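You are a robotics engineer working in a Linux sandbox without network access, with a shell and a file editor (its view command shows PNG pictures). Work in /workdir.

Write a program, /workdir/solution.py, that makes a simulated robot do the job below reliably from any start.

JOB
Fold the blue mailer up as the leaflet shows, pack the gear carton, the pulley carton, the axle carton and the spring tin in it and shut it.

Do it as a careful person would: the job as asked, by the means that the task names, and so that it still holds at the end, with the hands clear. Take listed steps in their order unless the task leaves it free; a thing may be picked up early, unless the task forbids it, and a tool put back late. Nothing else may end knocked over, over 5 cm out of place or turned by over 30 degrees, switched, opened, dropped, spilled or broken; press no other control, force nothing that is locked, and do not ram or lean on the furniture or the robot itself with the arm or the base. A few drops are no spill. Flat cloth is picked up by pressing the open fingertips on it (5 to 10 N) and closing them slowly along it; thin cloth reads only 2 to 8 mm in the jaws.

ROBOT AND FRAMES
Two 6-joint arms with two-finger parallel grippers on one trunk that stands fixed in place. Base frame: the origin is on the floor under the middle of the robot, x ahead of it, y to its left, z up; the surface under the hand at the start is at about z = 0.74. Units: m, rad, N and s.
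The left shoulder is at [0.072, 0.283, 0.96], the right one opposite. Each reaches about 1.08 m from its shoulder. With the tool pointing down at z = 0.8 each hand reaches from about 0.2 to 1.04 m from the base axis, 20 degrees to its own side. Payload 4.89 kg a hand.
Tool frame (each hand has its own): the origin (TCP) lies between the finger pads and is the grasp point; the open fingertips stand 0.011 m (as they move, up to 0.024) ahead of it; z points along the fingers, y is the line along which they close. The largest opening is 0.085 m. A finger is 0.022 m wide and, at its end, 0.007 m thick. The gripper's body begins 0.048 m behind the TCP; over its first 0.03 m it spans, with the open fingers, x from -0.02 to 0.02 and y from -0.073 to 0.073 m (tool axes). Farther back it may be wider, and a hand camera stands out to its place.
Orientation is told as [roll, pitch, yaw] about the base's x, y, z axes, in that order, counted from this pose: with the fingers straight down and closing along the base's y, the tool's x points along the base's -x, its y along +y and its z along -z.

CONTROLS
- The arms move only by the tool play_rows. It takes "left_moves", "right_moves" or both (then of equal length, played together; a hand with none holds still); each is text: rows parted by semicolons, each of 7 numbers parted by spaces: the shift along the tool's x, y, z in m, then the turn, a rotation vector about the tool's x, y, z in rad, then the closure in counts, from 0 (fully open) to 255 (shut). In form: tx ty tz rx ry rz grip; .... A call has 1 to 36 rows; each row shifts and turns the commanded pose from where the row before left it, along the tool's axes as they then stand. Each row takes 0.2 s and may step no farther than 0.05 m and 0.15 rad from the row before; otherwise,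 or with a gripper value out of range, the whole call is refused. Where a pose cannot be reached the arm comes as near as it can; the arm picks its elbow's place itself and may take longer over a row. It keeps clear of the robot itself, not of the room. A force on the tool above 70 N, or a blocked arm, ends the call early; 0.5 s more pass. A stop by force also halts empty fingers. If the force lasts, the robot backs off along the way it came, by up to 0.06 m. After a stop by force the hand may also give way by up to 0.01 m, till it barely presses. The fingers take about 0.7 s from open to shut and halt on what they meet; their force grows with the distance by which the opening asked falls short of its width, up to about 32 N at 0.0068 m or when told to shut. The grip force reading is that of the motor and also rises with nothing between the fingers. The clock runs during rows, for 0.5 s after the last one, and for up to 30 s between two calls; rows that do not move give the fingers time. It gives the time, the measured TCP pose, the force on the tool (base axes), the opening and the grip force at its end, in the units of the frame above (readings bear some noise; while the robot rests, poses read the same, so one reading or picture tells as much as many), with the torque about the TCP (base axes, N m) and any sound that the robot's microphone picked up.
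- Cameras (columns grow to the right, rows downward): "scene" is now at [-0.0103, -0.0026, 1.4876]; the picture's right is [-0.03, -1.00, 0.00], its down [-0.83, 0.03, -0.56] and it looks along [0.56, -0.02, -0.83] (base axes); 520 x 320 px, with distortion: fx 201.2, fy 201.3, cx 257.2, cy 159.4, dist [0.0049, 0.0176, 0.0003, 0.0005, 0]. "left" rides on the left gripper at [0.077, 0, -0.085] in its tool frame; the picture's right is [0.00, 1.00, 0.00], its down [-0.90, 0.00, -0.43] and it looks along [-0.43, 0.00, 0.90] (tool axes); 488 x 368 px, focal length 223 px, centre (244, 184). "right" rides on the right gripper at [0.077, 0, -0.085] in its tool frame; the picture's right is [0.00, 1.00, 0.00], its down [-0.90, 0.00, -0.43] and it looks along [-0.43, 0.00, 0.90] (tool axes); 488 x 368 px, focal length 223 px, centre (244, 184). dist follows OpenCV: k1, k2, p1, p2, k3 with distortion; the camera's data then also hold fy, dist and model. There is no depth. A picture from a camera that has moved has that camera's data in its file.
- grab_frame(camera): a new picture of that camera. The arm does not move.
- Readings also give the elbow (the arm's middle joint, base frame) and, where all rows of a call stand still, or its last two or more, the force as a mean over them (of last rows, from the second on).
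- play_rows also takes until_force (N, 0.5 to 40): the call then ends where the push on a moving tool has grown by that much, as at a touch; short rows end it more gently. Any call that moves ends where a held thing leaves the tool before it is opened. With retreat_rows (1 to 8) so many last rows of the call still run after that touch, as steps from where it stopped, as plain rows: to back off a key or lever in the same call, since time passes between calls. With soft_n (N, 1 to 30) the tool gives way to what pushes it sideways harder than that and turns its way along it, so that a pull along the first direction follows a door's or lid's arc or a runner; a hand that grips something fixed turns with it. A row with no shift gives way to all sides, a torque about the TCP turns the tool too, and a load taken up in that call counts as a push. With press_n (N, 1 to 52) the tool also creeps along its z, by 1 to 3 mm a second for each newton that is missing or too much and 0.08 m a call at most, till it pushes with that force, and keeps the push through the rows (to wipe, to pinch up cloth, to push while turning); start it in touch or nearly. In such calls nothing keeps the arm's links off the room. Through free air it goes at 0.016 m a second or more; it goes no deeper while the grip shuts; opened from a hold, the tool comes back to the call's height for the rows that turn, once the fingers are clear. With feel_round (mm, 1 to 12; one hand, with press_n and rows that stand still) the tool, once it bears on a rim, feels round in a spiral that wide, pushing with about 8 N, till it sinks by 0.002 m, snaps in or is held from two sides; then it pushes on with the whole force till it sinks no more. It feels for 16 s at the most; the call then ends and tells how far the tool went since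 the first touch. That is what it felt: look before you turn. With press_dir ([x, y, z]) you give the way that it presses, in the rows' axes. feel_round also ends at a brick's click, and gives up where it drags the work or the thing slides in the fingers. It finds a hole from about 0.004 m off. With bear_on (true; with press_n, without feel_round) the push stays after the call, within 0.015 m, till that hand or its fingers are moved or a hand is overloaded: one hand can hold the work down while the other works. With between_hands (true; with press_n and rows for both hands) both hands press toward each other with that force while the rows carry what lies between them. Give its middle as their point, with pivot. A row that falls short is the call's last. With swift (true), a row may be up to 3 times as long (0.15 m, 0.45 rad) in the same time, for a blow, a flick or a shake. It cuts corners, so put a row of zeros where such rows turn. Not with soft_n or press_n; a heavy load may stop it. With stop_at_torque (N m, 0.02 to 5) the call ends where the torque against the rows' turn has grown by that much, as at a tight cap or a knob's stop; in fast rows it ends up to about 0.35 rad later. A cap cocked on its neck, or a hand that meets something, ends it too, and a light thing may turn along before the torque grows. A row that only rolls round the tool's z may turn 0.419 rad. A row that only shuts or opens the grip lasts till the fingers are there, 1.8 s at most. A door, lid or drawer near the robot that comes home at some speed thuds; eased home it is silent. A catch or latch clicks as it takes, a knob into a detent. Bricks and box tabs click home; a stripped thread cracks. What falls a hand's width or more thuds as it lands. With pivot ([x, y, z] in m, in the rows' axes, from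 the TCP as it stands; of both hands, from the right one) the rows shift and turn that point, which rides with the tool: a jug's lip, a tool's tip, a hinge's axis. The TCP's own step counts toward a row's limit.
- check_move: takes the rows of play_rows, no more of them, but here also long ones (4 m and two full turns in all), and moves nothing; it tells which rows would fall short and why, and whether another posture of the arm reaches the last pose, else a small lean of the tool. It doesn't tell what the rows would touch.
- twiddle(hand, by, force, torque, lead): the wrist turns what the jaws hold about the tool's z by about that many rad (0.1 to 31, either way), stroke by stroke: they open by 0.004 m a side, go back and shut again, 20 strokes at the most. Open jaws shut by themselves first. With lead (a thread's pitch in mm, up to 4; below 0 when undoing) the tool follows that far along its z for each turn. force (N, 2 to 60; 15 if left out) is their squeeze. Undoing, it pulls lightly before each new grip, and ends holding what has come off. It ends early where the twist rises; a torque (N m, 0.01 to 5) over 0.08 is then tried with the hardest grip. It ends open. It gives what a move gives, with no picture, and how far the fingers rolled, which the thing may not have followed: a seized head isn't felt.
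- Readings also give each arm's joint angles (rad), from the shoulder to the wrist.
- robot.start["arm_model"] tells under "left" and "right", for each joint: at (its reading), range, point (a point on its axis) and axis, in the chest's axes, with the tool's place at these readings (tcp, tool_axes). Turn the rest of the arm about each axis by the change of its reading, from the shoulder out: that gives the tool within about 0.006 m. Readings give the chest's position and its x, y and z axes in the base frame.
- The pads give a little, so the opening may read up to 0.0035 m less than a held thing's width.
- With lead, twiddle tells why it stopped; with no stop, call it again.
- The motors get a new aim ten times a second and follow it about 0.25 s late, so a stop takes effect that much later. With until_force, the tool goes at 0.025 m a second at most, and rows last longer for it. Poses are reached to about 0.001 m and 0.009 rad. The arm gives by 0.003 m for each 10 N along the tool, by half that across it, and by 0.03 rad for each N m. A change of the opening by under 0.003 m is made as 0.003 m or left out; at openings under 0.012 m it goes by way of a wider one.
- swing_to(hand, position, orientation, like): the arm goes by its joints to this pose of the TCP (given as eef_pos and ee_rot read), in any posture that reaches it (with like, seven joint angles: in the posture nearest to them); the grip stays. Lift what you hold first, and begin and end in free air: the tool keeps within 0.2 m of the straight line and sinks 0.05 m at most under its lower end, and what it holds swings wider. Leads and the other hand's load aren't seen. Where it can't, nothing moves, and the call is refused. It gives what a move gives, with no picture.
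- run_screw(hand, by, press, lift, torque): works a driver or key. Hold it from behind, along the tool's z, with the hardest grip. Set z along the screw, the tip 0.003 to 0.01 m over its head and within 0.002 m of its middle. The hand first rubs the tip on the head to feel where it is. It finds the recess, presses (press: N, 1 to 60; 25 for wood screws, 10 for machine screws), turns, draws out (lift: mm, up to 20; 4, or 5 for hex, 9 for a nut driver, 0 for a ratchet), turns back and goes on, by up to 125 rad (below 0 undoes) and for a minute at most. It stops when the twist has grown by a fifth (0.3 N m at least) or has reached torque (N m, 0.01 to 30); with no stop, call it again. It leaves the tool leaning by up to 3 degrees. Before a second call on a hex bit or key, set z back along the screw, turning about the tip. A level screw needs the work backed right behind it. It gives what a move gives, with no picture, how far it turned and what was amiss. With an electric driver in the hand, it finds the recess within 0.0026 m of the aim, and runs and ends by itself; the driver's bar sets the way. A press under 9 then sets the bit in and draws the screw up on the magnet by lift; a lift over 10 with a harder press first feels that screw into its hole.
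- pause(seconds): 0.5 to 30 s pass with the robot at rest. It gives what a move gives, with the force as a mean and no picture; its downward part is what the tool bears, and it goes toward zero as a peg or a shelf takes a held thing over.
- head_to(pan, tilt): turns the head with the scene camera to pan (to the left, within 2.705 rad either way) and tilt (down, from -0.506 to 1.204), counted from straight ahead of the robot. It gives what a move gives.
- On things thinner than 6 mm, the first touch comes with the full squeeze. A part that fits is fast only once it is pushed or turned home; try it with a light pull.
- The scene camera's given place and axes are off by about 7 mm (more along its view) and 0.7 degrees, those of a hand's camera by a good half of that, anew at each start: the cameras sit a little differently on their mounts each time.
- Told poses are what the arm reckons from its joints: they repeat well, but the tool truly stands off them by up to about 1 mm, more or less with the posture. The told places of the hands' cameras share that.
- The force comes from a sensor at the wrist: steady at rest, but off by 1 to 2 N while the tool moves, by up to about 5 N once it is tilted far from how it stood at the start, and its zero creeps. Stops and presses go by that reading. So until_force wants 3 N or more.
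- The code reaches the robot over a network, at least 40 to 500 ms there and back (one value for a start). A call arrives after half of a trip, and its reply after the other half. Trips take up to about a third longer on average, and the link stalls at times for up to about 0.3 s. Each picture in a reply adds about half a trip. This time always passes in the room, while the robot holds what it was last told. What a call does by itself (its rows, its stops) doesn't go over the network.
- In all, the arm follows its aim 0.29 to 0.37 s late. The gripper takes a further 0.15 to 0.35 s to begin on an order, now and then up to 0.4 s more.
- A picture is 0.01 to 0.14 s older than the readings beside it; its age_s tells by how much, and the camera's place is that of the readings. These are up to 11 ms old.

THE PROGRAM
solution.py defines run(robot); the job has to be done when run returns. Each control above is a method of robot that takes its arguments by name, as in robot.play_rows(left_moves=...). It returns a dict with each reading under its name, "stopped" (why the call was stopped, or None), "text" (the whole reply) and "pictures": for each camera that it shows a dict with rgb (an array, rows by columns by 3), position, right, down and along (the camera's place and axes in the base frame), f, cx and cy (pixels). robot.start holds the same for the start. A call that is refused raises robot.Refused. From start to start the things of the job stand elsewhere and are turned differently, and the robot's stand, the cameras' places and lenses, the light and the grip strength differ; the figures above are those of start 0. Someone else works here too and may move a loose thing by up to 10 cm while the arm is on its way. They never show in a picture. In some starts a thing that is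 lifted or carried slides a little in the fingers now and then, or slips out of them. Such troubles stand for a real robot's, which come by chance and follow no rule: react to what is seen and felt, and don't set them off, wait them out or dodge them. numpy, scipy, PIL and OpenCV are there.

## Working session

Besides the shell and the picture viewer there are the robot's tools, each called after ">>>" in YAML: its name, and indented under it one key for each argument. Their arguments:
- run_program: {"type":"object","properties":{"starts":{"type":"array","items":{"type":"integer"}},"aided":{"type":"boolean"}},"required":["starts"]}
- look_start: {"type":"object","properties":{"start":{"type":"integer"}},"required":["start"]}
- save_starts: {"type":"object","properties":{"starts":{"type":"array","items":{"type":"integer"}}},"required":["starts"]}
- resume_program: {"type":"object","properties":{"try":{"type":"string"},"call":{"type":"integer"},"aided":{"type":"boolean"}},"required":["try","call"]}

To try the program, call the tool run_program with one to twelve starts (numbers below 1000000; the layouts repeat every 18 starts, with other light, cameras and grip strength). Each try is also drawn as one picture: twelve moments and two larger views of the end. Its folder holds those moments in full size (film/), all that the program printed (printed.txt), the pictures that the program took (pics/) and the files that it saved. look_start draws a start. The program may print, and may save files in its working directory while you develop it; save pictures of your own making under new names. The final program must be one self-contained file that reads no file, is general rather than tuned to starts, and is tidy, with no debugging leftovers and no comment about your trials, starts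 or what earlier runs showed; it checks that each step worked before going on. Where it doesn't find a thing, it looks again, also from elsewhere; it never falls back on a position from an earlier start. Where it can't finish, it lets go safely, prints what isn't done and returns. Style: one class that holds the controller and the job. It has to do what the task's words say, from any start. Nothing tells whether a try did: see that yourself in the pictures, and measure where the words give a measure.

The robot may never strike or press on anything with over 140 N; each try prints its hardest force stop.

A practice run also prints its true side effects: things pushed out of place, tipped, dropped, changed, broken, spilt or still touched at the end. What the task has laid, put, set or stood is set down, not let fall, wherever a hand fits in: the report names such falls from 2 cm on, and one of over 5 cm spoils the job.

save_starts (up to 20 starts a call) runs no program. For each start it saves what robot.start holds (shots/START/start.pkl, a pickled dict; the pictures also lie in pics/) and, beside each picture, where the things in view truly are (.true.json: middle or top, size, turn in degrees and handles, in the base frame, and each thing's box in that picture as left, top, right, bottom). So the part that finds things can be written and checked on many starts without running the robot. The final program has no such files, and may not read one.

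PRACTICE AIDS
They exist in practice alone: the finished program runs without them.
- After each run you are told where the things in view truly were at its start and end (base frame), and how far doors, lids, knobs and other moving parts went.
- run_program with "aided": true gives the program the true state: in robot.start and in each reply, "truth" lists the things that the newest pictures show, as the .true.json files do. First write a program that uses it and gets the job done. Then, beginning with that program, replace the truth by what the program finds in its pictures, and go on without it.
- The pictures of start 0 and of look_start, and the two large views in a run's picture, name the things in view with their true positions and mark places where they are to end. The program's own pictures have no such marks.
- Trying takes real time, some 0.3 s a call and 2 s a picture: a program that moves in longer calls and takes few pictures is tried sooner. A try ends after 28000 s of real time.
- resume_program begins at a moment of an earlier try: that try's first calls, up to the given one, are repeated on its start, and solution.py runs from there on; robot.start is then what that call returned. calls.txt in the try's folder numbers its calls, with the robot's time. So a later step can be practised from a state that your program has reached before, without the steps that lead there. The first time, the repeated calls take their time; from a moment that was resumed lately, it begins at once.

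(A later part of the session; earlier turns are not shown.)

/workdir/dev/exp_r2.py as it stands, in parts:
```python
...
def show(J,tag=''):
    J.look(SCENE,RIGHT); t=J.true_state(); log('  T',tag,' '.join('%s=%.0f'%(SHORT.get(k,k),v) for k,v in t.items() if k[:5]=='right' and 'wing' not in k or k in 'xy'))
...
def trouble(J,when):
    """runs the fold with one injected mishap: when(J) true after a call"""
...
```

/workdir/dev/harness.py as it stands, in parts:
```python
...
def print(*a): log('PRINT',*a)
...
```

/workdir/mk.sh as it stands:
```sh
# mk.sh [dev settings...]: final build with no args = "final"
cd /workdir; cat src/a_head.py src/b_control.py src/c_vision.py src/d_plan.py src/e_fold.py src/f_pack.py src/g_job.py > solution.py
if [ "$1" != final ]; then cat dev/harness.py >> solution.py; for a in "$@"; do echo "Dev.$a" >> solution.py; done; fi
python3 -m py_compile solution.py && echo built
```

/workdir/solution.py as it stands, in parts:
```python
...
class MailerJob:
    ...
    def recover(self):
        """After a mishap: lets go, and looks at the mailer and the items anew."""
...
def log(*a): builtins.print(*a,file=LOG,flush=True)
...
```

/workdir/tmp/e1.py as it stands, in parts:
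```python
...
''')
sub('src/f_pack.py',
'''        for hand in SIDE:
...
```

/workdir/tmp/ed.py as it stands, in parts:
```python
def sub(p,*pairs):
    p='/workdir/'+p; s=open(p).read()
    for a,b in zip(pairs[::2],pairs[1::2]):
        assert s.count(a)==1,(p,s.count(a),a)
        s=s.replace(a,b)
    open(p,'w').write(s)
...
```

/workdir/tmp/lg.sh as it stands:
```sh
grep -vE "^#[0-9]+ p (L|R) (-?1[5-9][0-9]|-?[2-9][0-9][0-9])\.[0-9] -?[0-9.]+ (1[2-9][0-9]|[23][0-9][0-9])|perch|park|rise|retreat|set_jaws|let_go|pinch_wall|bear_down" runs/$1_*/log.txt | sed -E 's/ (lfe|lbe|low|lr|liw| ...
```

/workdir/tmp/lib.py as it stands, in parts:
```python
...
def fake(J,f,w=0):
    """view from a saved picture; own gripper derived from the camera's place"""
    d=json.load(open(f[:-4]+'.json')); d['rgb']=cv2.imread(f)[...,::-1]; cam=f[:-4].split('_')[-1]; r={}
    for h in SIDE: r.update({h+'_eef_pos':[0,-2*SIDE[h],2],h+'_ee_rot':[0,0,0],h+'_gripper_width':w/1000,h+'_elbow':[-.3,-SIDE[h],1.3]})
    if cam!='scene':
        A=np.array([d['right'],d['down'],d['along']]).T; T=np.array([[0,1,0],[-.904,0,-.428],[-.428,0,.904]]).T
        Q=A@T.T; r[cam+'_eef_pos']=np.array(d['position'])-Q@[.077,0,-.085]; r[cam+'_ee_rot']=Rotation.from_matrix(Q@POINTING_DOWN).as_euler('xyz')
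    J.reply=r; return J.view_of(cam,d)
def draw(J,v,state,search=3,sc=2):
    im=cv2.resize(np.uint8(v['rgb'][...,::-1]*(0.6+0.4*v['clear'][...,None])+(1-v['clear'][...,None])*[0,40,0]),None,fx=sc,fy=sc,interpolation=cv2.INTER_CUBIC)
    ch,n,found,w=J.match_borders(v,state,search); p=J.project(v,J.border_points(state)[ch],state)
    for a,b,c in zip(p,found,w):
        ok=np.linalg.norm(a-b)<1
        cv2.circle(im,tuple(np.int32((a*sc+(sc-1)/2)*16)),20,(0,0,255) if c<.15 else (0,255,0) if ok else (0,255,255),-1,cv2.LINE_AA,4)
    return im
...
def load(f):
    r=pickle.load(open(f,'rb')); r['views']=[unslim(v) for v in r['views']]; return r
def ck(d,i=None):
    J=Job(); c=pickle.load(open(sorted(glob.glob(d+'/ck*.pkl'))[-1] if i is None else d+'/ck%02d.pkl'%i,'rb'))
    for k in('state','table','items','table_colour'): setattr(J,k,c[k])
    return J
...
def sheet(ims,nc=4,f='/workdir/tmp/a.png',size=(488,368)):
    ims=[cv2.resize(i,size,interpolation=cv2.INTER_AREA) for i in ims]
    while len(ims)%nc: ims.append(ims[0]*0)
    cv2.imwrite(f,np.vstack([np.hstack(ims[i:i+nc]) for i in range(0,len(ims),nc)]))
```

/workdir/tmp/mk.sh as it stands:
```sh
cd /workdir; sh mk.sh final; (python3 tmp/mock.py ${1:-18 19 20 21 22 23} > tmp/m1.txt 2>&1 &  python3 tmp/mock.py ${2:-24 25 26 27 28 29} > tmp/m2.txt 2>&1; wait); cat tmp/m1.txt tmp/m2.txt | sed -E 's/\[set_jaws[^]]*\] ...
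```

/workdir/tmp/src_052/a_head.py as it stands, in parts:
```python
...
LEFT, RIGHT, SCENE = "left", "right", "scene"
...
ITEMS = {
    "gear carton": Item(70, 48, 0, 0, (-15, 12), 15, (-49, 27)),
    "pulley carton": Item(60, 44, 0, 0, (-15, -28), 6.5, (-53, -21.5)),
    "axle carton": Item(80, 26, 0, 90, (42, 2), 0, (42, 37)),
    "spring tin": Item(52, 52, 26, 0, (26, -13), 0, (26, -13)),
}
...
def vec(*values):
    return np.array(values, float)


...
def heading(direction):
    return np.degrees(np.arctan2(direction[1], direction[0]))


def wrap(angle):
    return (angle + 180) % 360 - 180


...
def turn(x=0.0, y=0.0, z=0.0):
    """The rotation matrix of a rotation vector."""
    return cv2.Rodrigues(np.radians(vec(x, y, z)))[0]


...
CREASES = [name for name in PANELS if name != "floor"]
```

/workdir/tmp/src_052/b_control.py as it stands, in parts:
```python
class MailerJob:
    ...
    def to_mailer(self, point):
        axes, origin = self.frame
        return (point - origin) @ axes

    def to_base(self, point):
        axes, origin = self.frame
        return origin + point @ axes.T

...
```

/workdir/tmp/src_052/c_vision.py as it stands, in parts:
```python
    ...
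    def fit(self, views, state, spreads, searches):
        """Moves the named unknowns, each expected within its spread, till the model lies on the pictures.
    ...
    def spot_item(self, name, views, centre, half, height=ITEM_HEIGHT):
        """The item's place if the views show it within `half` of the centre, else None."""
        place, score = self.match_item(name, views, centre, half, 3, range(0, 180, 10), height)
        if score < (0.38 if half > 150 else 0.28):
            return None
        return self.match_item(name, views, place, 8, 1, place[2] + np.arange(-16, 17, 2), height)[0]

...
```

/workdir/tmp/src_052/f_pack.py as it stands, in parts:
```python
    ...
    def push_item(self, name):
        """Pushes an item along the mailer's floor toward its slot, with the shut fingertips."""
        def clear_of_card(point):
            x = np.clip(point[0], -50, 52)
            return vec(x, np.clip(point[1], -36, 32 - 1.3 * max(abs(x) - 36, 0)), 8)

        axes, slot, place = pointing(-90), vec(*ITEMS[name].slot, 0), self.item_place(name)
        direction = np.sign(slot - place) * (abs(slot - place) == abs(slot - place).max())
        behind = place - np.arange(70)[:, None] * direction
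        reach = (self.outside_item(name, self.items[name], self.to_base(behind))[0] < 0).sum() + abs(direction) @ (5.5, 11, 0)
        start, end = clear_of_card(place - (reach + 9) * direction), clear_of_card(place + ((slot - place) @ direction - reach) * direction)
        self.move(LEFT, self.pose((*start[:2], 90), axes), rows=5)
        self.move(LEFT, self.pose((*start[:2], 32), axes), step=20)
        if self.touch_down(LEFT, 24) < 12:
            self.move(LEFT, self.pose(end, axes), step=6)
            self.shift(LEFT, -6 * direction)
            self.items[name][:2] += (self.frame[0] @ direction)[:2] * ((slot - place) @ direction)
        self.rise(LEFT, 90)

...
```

View /workdir/tmp/a.png

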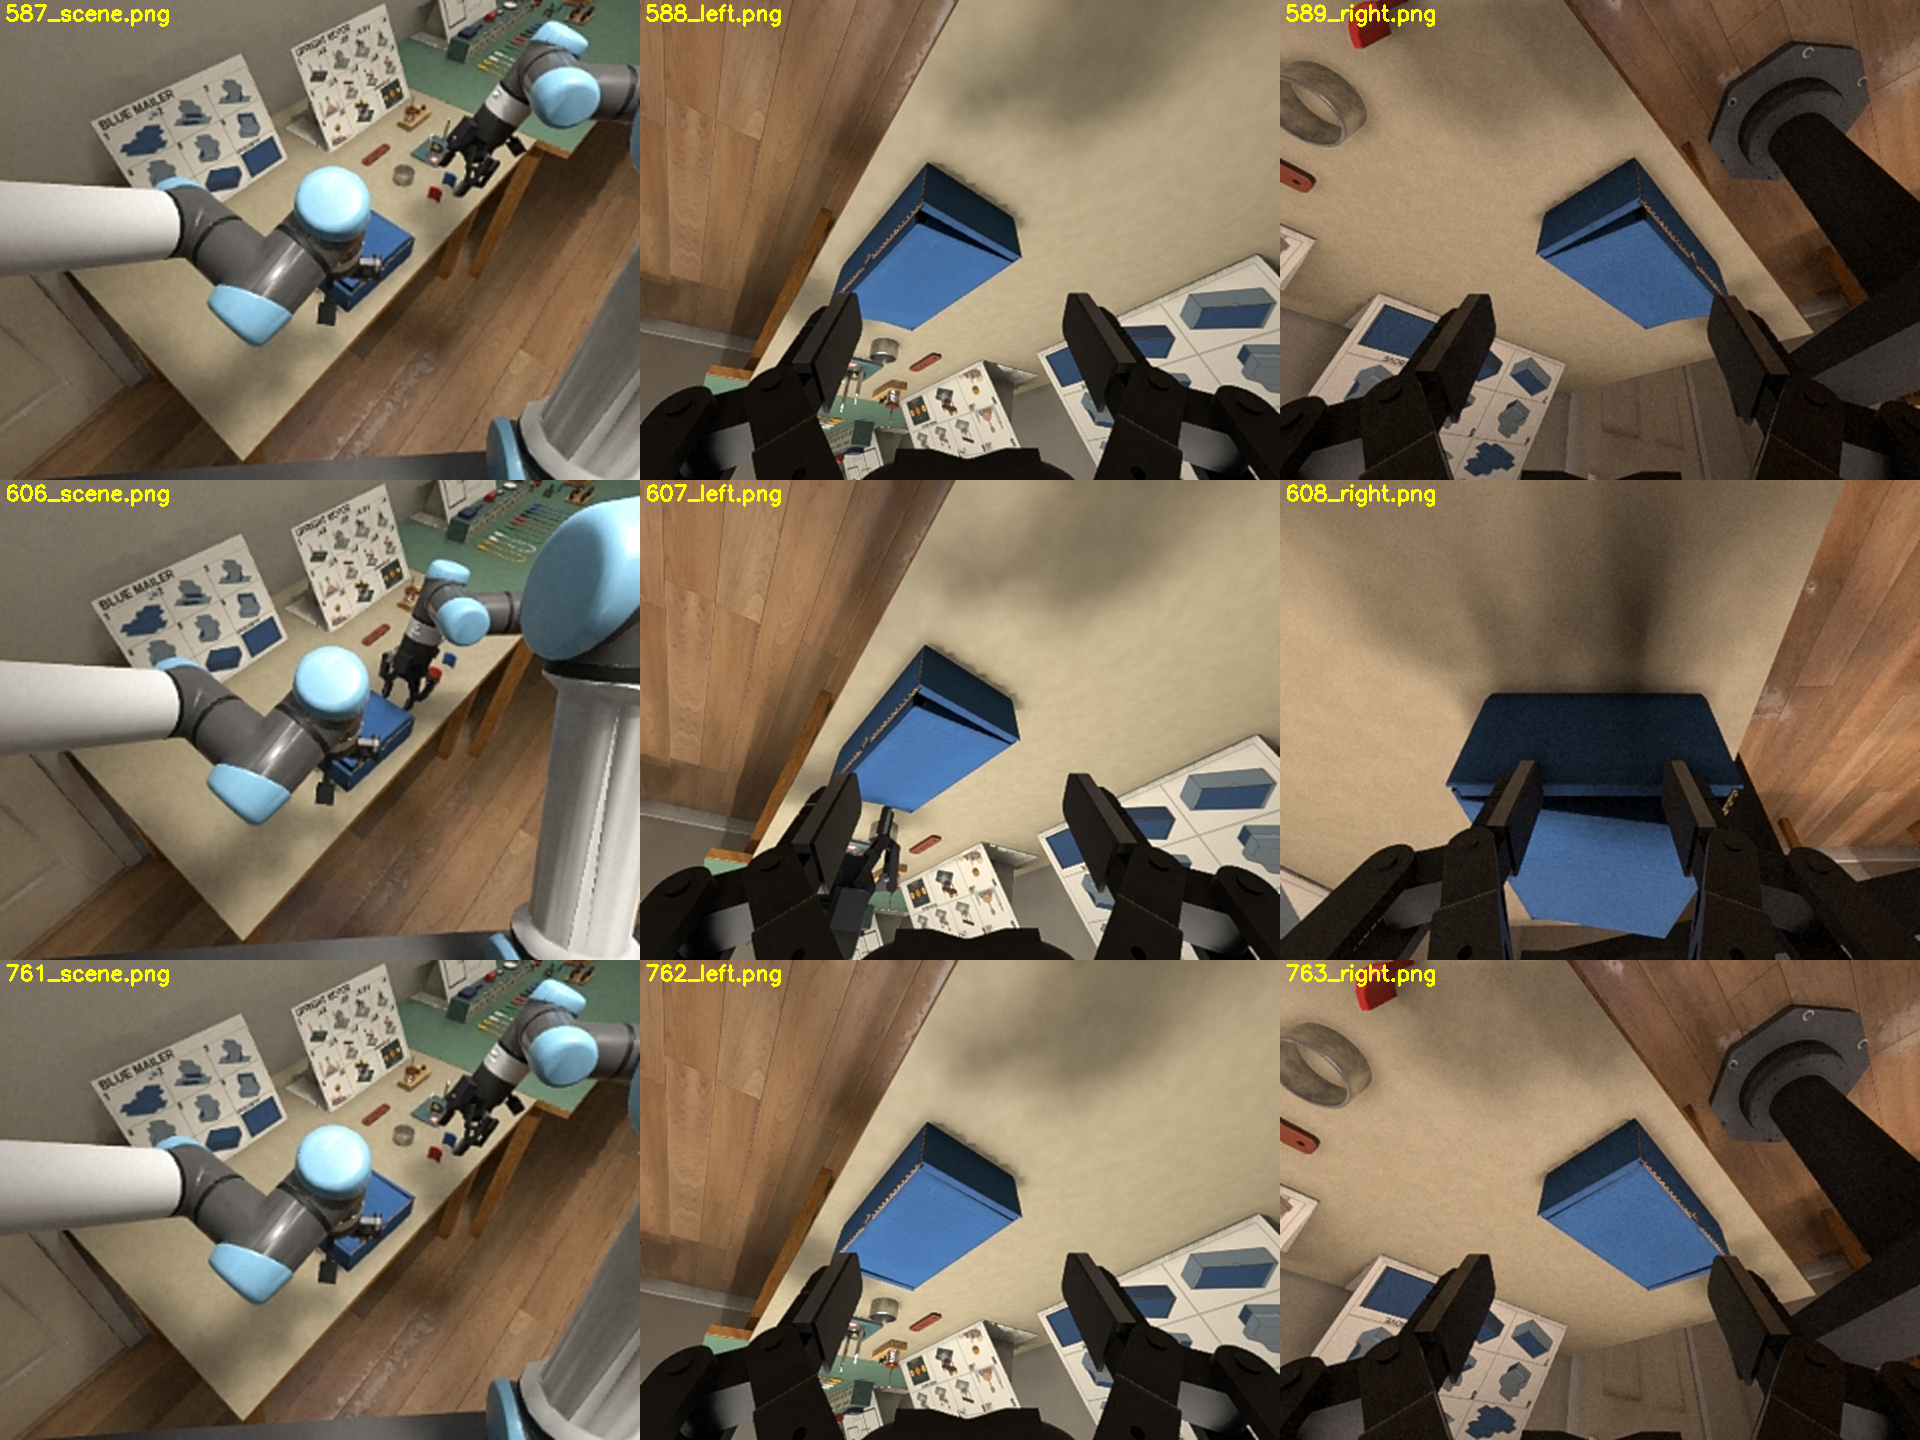

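```bash
cd /workdir; cat > tmp/m150.py <<'EOF'
exec(open('/workdir/tmp/lib.py').read())
ims=[]
for d in sys.argv[1:]:
    d='/workdir/runs/'+d; J=ck('/workdir/runs/051_start110',19); st={k:(0.0 if isinstance(k,tuple) else v) for k,v in J.state.items()}
    fs=sorted(glob.glob(d+'/pics/*.png'),key=lambda f:int(f.split('/')[-1].split('_')[0])); 
    i=max(i for i,f in enumerate(fs) if 'left' in f and (j:=json.load(open(f[:-4]+'.json'))) and abs(j['position'][2]-0.9765)<0.008 and abs(j['along'][2]+0.904)<0.02)
    j=json.load(open(fs[i][:-4]+'.json')); r=vec(*j['right']); yaw=heading(-r); o=1000*vec(*j['position'])-turn(z=yaw)@(0,-92,0)
    st.update(x=o[0],y=o[1],yaw=yaw,z=739.8); J.state=st
    views=[fake(J,f,70 if k==i else 85) for k,f in list(enumerate(fs))[i-1:i+8] if 'scene' not in f]
    sp={**{(c,k):(3 if k<3 else .5) for c in(LEFT,RIGHT) for k in range(6)},'x':5,'y':5,'yaw':2,**{k:5 for k in CREASES}}
    f=J.fit(views,st,sp,(12,8,5,3,2,2)); J.state=f.state
    out=[]
    for n,it in ITEMS.items():
        p=J.spot_item(n,views[:1],J.to_base(vec(*it.slot,0)),35,21)
        out.append(n[0]+(' none' if p is None else '(%.0f %.0f %.0f)'%(*J.to_mailer(vec(*p[:2],0))[:2],wrap(2*(p[2]-J.state['yaw']))/2)))
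    print(d[-3:],'%.2f'%f.share,' '.join('%s=%.0f'%(k,J.state[k]) for k in('front','back','lid','tuck','left wing','right wing')),*out)
    ims+=[draw(J,v,J.state) for v in views[2:4]]
sheet(ims[:4],2,size=(800,604))
EOF
python3 tmp/m150.py 052_start150 052_start147 052_start144 052_start145 052_start146 052_start148 052_start149 052_start151 052_start152 052_start154 052_start155; for d in runs/051_* runs/050_*; do grep -E "^TRK" $d/log.txt | tail -3 | head -1 | grep -oE " (lw|rw|front|back|tuck)=[-0-9?()+]+" | tr -d '\n'; grep ITEM $d/log.txt | tail -4 | cut -d' ' -f3,5-11 | tr '\n' '|'; echo; done
```

```text
150 0.57 front=90 back=90 lid=-33 tuck=49 left wing=92 right wing=93 g(-56 25 -6) p(-61 -24 0) a(39 35 0) s(24 -12 32)
147 0.57 front=89 back=91 lid=-33 tuck=49 left wing=94 right wing=94 g(-54 24 2) p none a(41 35 -2) s(26 -14 40)
144 0.55 front=89 back=92 lid=-35 tuck=49 left wing=91 right wing=92 g(-56 23 2) p none a(38 35 -4) s(23 -11 42)
145 0.47 front=90 back=90 lid=-32 tuck=49 left wing=94 right wing=94 g(-55 24 2) p none a(42 39 0) s(26 -12 72)
146 0.57 front=90 back=91 lid=-32 tuck=49 left wing=94 right wing=94 g(-56 23 3) p(-59 -23 1) a(42 34 -3) s(26 -15 73)
148 0.48 front=89 back=90 lid=-33 tuck=49 left wing=94 right wing=93 g(-55 25 3) p(-59 -22 1) a(42 37 -7) s(25 -11 61)
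149 0.55 front=90 back=91 lid=-34 tuck=49 left wing=93 right wing=93 g(-56 25 2) p none a(40 35 -2) s(25 -12 -84)
151 0.47 front=90 back=90 lid=-31 tuck=49 left wing=93 right wing=93 g(-56 25 -0) p none a(42 38 -8) s(26 -14 70)
152 0.55 front=90 back=91 lid=-33 tuck=49 left wing=93 right wing=93 g(-55 22 3) p(-59 -24 1) a(37 35 1) s(24 -14 73)
154 0.57 front=90 back=91 lid=-34 tuck=49 left wing=92 right wing=93 g(-55 25 1) p none a(42 33 -3) s(26 -13 41)
155 0.56 front=89 back=91 lid=-33 tuck=49 left wing=92 right wing=94 g(-55 27 4) p none a(41 35 0) s(26 -13 72)
 front=90 back=91? tuck=50 lw=92 rw=93gear -57 21 181 err -3.0 -4.2 1.0|pulley -66 -24 171 err -0.7 1.2 2.0|axle 39 33 173 err -2.6 -1.2 -6.0|spring 25 -15 13 err -0.5 0.1 0.0|
 front=90 back=91? tuck=50 lw=94 rw=94gear -57 23 183 err -1.6 2.3 2.0|pulley -60 -24 181 err 1.8 0.5 0.0|axle 40 34 171 err -2.1 2.8 -9.0|spring 26 -11 81 err 1.2 1.0 0.0|
 front=90 back=91? tuck=50(+4) lw=91 rw=92gear -53 24 182 err -2.9 -0.9 1.0|pulley -59 -24 182 err 0.4 0.0 1.0|axle 42 34 176 err -1.0 -0.3 -4.0|spring 26 -14 60 err -0.6 0.6 0.0|
 front=90 back=91? tuck=51? lw=89 rw=89gear -55 26 173 err -2.2 -3.7 1.0|pulley -59 -24 181 err 0.6 0.0 0.0|axle 42 29 185 err -3.6 -5.7 4.0|spring 26 -13 29 err 1.0 -0.2 0.0|
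 front=90 back=90? tuck=50(+3) lw=93 rw=92(-2)gear -55 25 184 err 2.5 0.7 2.0|pulley -58 -22 180 err 3.1 0.2 -2.0|axle 39 37 178 err 0.7 1.6 -2.0|spring 25 -13 76 err 2.2 1.0 0.0|
 front=90 back=90? tuck=50(+3) lw=94 rw=87(+7)gear -57 26 181 err -1.8 -0.1 0.0|pulley -60 -22 181 err 1.6 -1.3 -1.0|axle 40 38 177 err 1.3 2.0 -3.0|spring 25 -12 73 err 1.0 -0.1 0.0|
 front=90 back=90? tuck=50(+6) lw=93 rw=91gear -52 27 181 err 0.5 -1.4 1.0|pulley -58 -23 181 err 1.6 -0.9 0.0|axle 41 36 177 err 0.0 -0.3 -3.0|spring 30 -15 63 err 0.0 -0.8 0.0|
 front=90 back=90? tuck=50 lw=93 rw=93gear -54 23 180 err -2.6 -1.1 -1.0|pulley -58 -24 180 err 1.0 -0.7 -1.0|axle 41 36 178 err -0.4 0.4 -2.0|spring 27 -14 62 err 0.6 -0.1 0.0|
 front=90 back=91? tuck=50(-3) lw=94 rw=92gear -54 28 183 err 1.4 -0.9 2.0|pulley -59 -24 183 err 2.9 -0.2 1.0|axle 42 36 179 err 0.2 0.0 -1.0|spring 25 -13 75 err 2.4 0.6 0.0|
 front=90 back=91? tuck=50 lw=94 rw=94gear -57 25 181 err -3.4 -2.3 2.0|pulley -60 -24 181 err 1.3 0.4 -1.0|axle 39 38 181 err 1.1 0.4 1.0|spring 26 -14 37 err 0.2 0.7 0.0|

 front=90 back=91? tuck=50 lw=92(+2) rw=94gear -53 25 182 err -1.9 -0.9 1.0|pulley -59 -22 180 err -0.5 -0.4 -1.0|axle 42 36 178 err -0.9 0.9 -1.0|spring 26 -13 92 err -1.1 0.6 0.0|
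 front=90 back=90? tuck=51? lw=90(+2) rw=89gear -55 25 181 err -0.4 -0.3 0.0|pulley -58 -23 181 err 1.4 1.0 0.0|axle 39 38 179 err 0.9 1.1 -1.0|spring 27 -14 43 err 0.6 0.8 0.0|
 front=90 back=91? tuck=49 lw=93 rw=93gear -55 26 181 err 0.2 0.1 0.0|pulley -60 -21 181 err 2.2 0.6 0.0|axle 39 38 177 err 2.5 1.1 -3.0|spring 25 -14 89 err 0.9 0.1 0.0|
```

```bash
cd /workdir; python3 - <<'EOF'
exec(open('/workdir/tmp/ed.py').read())
sub('src/f_pack.py',"abs(direction) @ (5.5, 11, 0)","abs(direction) @ (12, 11, 0)","(reach + 9) * direction","(reach + 7) * direction")
sub('src/a_head.py',"(-49, 27)","(-51, 27)","(-53, -21.5)","(-54, -21.5)")
EOF
for d in runs/04[1-7]_* runs/05[01]_*; do [ -f $d/log.txt ] && grep -hE "^PRINT Mishap" $d/log.txt | sed -E "s/PRINT Mishap in //; s/(left|right) //g; s/(gear|pulley|axle) carton|spring tin/ITEM/g; s/[0-9.]+/N/g" | cut -c1-110 | sort | uniq -c | sed "s|\$| @${d#runs/}|"; done | awk '{n=$1; $1=""; split($0,a,"@"); k[a[1]]=k[a[1]]" "a[2]"x"n} END{for(i in k) print i, k[i]}' | sed 's/_start/_/g' | sort | cut -c1-230; grep -h "push_item" runs/051_start112/log.txt | cut -c1-90 | head -20
```

```text
 finding the blank: the hand did not get through: out of reachN   051_109x2 051_127x6
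 folding the front ear: the fold did not stayN   041_58x1 046_78x1 046_84x1 047_73x1
 folding the wing: the fold did not stayN   041_58x1 041_62x1 046_77x3 047_73x1 050_111x1
 folding the wing: the jaws did not close on the ITEMN   051_109x2
 folding the wing: there is no room to take the ITEMN   051_109x2
 lifting the back wall: the ITEM slipped out of the jawsN   051_131x1
 lifting the back wall: the hand did not get through: out of reachN   041_55x6 041_65x6 046_75x2
 lifting the back wall: the hand did not get through: stopped in row N (hand): the arm was blocked (forearm on   041_59x6
 lifting the back wall: the hand did not get through: stopped in row N (hand): the force on the tool passed its   046_75x2
 lifting the back wall: the hands did not get through: stopped in row N (hand): the force on the tool passed it   041_58x1 041_62x1
 lifting the back wall: the hands did not get through: stopped in row N (hand): the held thing the tool; the co   050_111x1
 lifting the back wall: the jaws did not close on the ITEMN   041_56x1
 packing the ITEM: a finger came down on something beside the ITEMN   046_77x2
 packing the ITEM: the ITEM slipped out of the jawsN   046_79x1 047_92x1 047_94x1 047_98x1 051_116x1 051_121x1 051_131x2
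 packing the ITEM: the ITEM was not foundN   046_73x6 046_75x6
 packing the ITEM: the ITEM was not where it had beenN   046_77x3 047_94x1
 packing the ITEM: the jaws did not close on the ITEMN   041_69x1 046_88x1 047_99x1 050_111x1 051_110x1
 packing the ITEM: the mailer was lost from sightN   046_77x1
 raising the front wall: the fingertip did not meet the card's edgeN   047_91x1
 raising the front wall: the fold did not stayN   041_63x1 047_91x2 051_109x1 051_114x1
 raising the front wall: the hand did not get through: out of reachN   041_68x6 046_75x2 047_73x2 047_93x2
 raising the front wall: the hands did not get through: stopped in row N (hand): the force on the tool passed i   047_73x2 047_94x1 047_98x1
 raising the front wall: the hands did not get through: stopped in row N (hand): the held thing the tool; the c   050_113x1
 rolling the wall: the fold did not stayN   041_70x6
 rolling the wall: the inner wall jamsN   041_57x6
 shutting the lid: the fold did not stayN   047_73x1 047_77x6 047_92x1 047_98x3 047_99x1
 shutting the lid: the hand did not get through: stopped in row N (hand): the force on the tool passed its limi   047_73x4
 shutting the lid: the jaws did not close on the front wallN   047_73x1
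 squaring the back wall: the ITEM slipped out of the jawsN   051_131x1
 squaring the back wall: the hand did not get through: stopped in row N (hand): the force on the tool passed it   047_93x1
 squaring the back wall: the jaws did not close on the ITEMN   047_95x1
 squaring the back wall: the mailer was lost from sightN   047_93x5
 squaring the back wall: there is no room to take the ITEMN   051_131x1
#405 push_item L 37.0 27.8 90.0 e 0.4 0.0 -0.0 F -0 -0 -1 w0 o 1 -0 -1 
#406 push_item L 37.2 28.2 32.2 e 0.5 0.4 0.2 F -0 -0 -1 w0 o 1 0 -1 
#408 push_item L -7.0 27.9 7.7 e 0.5 0.1 -0.3 F 0 0 -0 w0 o 1 0 -0 
#409 push_item L -1.5 28.2 7.7 e 0.0 0.4 -0.3 F -0 -1 -1 w0 o 1 0 -0 
#439 push_item L 29.7 -23.1 90.5 e -0.6 -0.6 0.5 F -0 0 -1 w0 o 0 0 -0 
#440 push_item L 30.0 -22.2 32.5 e -0.2 0.4 0.5 F -0 0 -1 w0 o 0 0 -0 
#442 push_item L -16.5 -22.1 8.3 e 0.0 0.4 0.3 F 0 -1 -1 w0 o 0 0 -0 
#443 push_item L -10.8 -22.1 8.4 e -0.2 0.5 0.4 F -1 -0 -0 w0 o 0 0 -0 
#473 push_item L 42.3 -31.7 89.7 e -0.7 -0.3 -0.3 F -0 0 -1 w0 o 0 0 -0 
#474 push_item L 42.4 -31.8 31.8 e -0.7 -0.5 -0.2 F -0 0 -1 w0 o -0 0 -0 
#476 push_item L 41.9 11.0 7.4 e -1.2 -1.0 -0.6 F -0 -1 -1 w0 o 0 0 -1 
#477 push_item L 42.2 5.1 7.4 e -0.9 -0.8 -0.6 F 0 -1 -1 w0 o -0 0 -1 
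```

```bash
cd /workdir; cat > dev/b3.py <<'EOF'
def BODY(J):
    J.goal[RIGHT]=J.goal[RIGHT]._replace(width=0); J.state.update({'right outer wall':0.,'right rim':0.,'right inner wall':0.}); J.expected={'right rim':13,'right inner wall':4}
    J.recover(); cs=J.crease_side
    def c(*a): log('CREASE',a); cs(*a); show(J,'creased')
    J.crease_side=c; trouble(J,lambda J:False)
EOF
sh mk.sh; cat dev/exp_r2.py dev/b3.py >> solution.py; python3 -m py_compile solution.py
```

```text
built
```

>>> resume_program:
  try: "052_start153"
  call: 298
  aided: true

```text
start 153: the program ran to its end; ended at 757 s after 74 calls; force stops 0; side effects: mailer front is still touched; picture: runs/058_start153/film.png
truly, at the start (base frame, m): blue mailer middle [0.582, -0.135, 0.741], turned -65.0 degrees; gear carton middle [0.333, 0.046, 0.749], turned -19.0 degrees; blue mailer inside top [0.585, -0.133, 0.743], turned -65.0 degrees; pulley carton middle [0.377, 0.149, 0.749], turned -41.0 degrees; axle carton middle [0.468, 0.167, 0.748], turned -50.0 degrees; spring tin middle [0.54, 0.229, 0.749], turned 123.0 degrees; blue mailer right outer wall middle [0.641, -0.261, 0.741], turned to 0.0 degrees (shut 90.0, open 0.0); blue mailer right wall top middle [0.656, -0.293, 0.741], turned to 0.0 degrees (shut 90.0, open 0.0); blue mailer right front ear middle [0.555, -0.293, 0.741], turned to -0.0 degrees (shut 90.0, open 0.0); blue mailer right inner wall middle [0.671, -0.324, 0.741], turned to 0.0 degrees (shut 90.0, open 0.0); blue mailer right back ear middle [0.721, -0.215, 0.741], turned to 0.0 degrees (shut 90.0, open 0.0); door lever middle [0.609, 0.695, 1.021], turned to -0.0 degrees (shut 0.0, open 40.0); blue mailer front wall middle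 [0.498, -0.174, 0.741], turned to 0.0 degrees (shut 90.0, open 0.0); blue mailer back wall middle [0.666, -0.095, 0.741], turned to -0.0 degrees (shut 90.0, open 0.0); blue mailer right lid wing middle [0.801, -0.164, 0.741], turned to 0.0 degrees (shut 90.0, open 0.0); red magnet middle [0.82, -0.402, 0.759], turned -45.0 degrees
truly, at the end (base frame, m): blue mailer middle [0.564, -0.131, 0.742], turned -55.0 degrees; gear carton middle [0.333, 0.046, 0.749], turned -19.0 degrees; blue mailer inside top [0.567, -0.129, 0.743], turned -55.0 degrees; pulley carton middle [0.377, 0.149, 0.749], turned -41.0 degrees; axle carton middle [0.468, 0.167, 0.748], turned -50.0 degrees; spring tin middle [0.54, 0.229, 0.749], turned 123.0 degrees; blue mailer front wall middle [0.513, -0.167, 0.773], turned to 90.0 degrees (shut 90.0, open 0.0); blue mailer left inner wall middle [0.505, -0.048, 0.773], turned to 86.5 degrees (shut 90.0, open 0.0); blue mailer left wall top middle [0.503, -0.045, 0.804], turned to 92.8 degrees (shut 90.0, open 0.0); blue mailer left outer wall middle [0.501, -0.042, 0.773], turned to 89.6 degrees (shut 90.0, open 0.0); blue mailer back wall middle [0.614, -0.096, 0.774], turned to 89.3 degrees (shut 90.0, open 0.0); blue mailer lid middle [0.619, -0.092, 0.865], turned to -5.2 degrees (shut 90.0, open 0.0); blue mailer left lid wing middle [0.55, 0.007, 0.865], turned to 0.2 degrees (shut 90.0, open 0.0); blue mailer right inner wall middle [0.622, -0.214, 0.774], turned to 89.3 degrees (shut 90.0, open 0.0); blue mailer right wall top middle [0.624, -0.217, 0.805], turned to 90.0 degrees (shut 90.0, open 0.0); blue mailer right lid wing middle [0.689, -0.19, 0.865], turned to -0.4 degrees (shut 90.0, open 0.0)
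truly, parts that move: blue mailer right outer wall turns from 90 (shut) to 0 (open) degrees: 0 at the start, 0 to 90.4 on the way, 89.6 at the end; blue mailer right wall top turns from 90 (shut) to 0 (open) degrees: 0 at the start, 0 to 99.6 on the way, 90 at the end; blue mailer right front ear turns from 90 (shut) to 0 (open) degrees: -0 at the start, -0 to 90 on the way, 89.5 at the end; blue mailer right inner wall turns from 90 (shut) to 0 (open) degrees: 0 at the start, 0 to 110.4 on the way, 89.3 at the end; blue mailer right back ear turns from 90 (shut) to 0 (open) degrees: 0 at the start, 0 to 90 on the way, 89.5 at the end; door lever turns from 0 (shut) to 40 (open) degrees: -0 at the start, -0 to -0 on the way, -0 at the end; blue mailer front wall turns from 90 (shut) to 0 (open) degrees: 0 at the start, 0 to 90.2 on the way, 90 at the end; blue mailer back wall turns from 90 (shut) to 0 (open) degrees: -0 at the start, -0 to 89.3 on the way, 89.3 at the end
```

```bash
cd /workdir; sh tmp/lg.sh 058 | grep -v ITEM
```

```text
TRK #292 0.7s sh0.52 @ 560 -131 -55 err -2.3 0.7 0.3 rfe=94? rbe=87 row=0(-3) rr=9(-10)  
TRK #303 0.8s sh0.53 @ 562 -132 -55 err -0.0 -0.1 -0.1 rfe=88(+5) rbe=87 rr=12 riw=4 BAD rfe 
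TRK #311 0.1s sh0.58 @ 561 -132 -55 err -1.4 0.2 -0.5 rfe=94? rbe=88? rr=13? riw=3?  
TRK #316 0.1s sh0.53 @ 562 -132 -55 err 0.0 -0.3 -0.1 rfe=88(+5) rbe=87 rr=12 riw=4 BAD rfe 
#317 p L -75.3 -60.9 129.5 e -0.3 0.0 -0.5 F -0 1 -0 w35 
#318 p L -45.3 -60.7 38.2 e -0.2 0.2 0.2 F -0 1 -0 w35 
#319 p L -44.5 -60.8 37.1 e 0.5 0.2 -0.8 F -0 0 -1 w3 
#320 p L -43.9 -60.8 36.3 e 0.9 0.1 -1.7 F -3 -1 30 w3 
TRK #323 0.1s sh0.54 @ 561 -131 -55 err -1.7 1.4 0.3 rfe=88(+5) rbe=87 rr=12? BAD rfe 
CREASE (1, np.float64(14.498719974303558))
#325 p R 256.0 -0.3 24.6 e -0.4 -0.3 -0.4 F 1 1 0 w0 
#326 p R 256.4 -0.3 0.1 e -0.0 -0.3 6.1 F 1 1 2 w0 
#327 p R 252.3 -0.4 -0.2 e 0.8 -0.4 0.2 F 6 -0 0 w0 
#328 p R 252.2 -0.2 -0.2 e 1.4 -0.2 0.2 F 6 0 0 w0 
#329 p R 252.2 -0.2 0.1 e 2.1 -0.2 0.5 F 7 -0 0 w0 
#330 p R 227.5 0.0 42.0 e 1.0 -0.0 0.3 F 3 2 1 w0 
#333 p R 252.0 -0.5 3.2 e -0.4 -0.5 -0.8 F -0 0 -0 w0 
BEAR 2.95 1.22 0.40
  T creased rfe=88 rbe=87 row=1 rr=17 riw=6 x=564 y=-132
#337 p R 251.9 -0.6 3.2 e -0.5 -0.6 -0.7 F -0 1 -0 w0 
#338 p R 69.1 -0.0 82.2 e -0.1 -0.0 -0.0 F 2 1 1 w0 
#339 p R 86.8 -0.2 83.5 e -2.0 -0.1 -0.6 F -1 1 2 w70 
#340 p R 87.2 -0.3 69.1 e -1.7 -0.2 -0.6 F -0 1 2 w79 
#341 p R 88.1 -0.2 54.6 e -1.2 -0.2 -0.6 F -0 -0 1 w78 
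#342 p R 87.0 -0.7 40.6 e -1.1 -0.5 -0.2 F -0 1 2 w66 
#343 p R 86.1 -0.4 30.4 e -2.3 -0.3 -0.4 F 0 2 2 w54 
#344 p R 90.4 0.3 23.0 e 1.7 0.3 3.2 F 9 1 8 w45 
#345 p R 94.2 0.8 16.7 e 2.7 0.7 3.9 F 11 0 10 w37 
#346 p R 95.4 0.5 10.7 e 1.4 0.5 2.9 F 9 1 9 w34 
#347 p R 99.7 0.7 10.3 e 1.0 0.7 3.0 F 6 1 11 w26 
#348 p R 101.8 0.7 10.3 e 0.7 0.7 3.1 F 6 1 9 w21 
#349 p R 104.5 0.8 10.3 e 0.6 0.8 3.3 F 6 1 9 w15 
#350 p R 107.3 0.8 10.2 e 2.7 0.7 3.3 F 12 2 9 w9 
#351 p R 101.8 -0.0 6.4 e -2.6 -0.1 -0.6 F 0 1 -0 w30 
#352 p R 102.6 -0.9 109.0 e -1.9 -1.0 -1.0 F -1 1 -1 w30 
#353 p R 98.7 -0.0 74.2 e -2.2 -0.1 -1.8 F -1 1 -0 w0 
   ! heard: click, click
#354 p R 98.2 -0.2 64.7 e -2.7 -0.2 13.7 F 1 2 0 w0 
#355 p R 97.0 -0.0 60.0 e -3.8 -0.0 5.8 F -10 -3 15 w0 
#356 p R 98.8 -0.3 113.7 e 1.8 -0.3 -6.3 F -1 1 -1 w0 
#357 p R 99.0 -0.0 119.9 e 0.2 0.3 -0.1 F -1 0 -1 w0 
TRK #361 0.8s sh0.53 @ 562 -130 -54 err -2.1 0.7 0.5 rfe=90(+4) rbe=88? row=87? rr=90(+2) riw=89(-2)  
  T END rfe=90 rr=90 riw=89 x=564 y=-131
```

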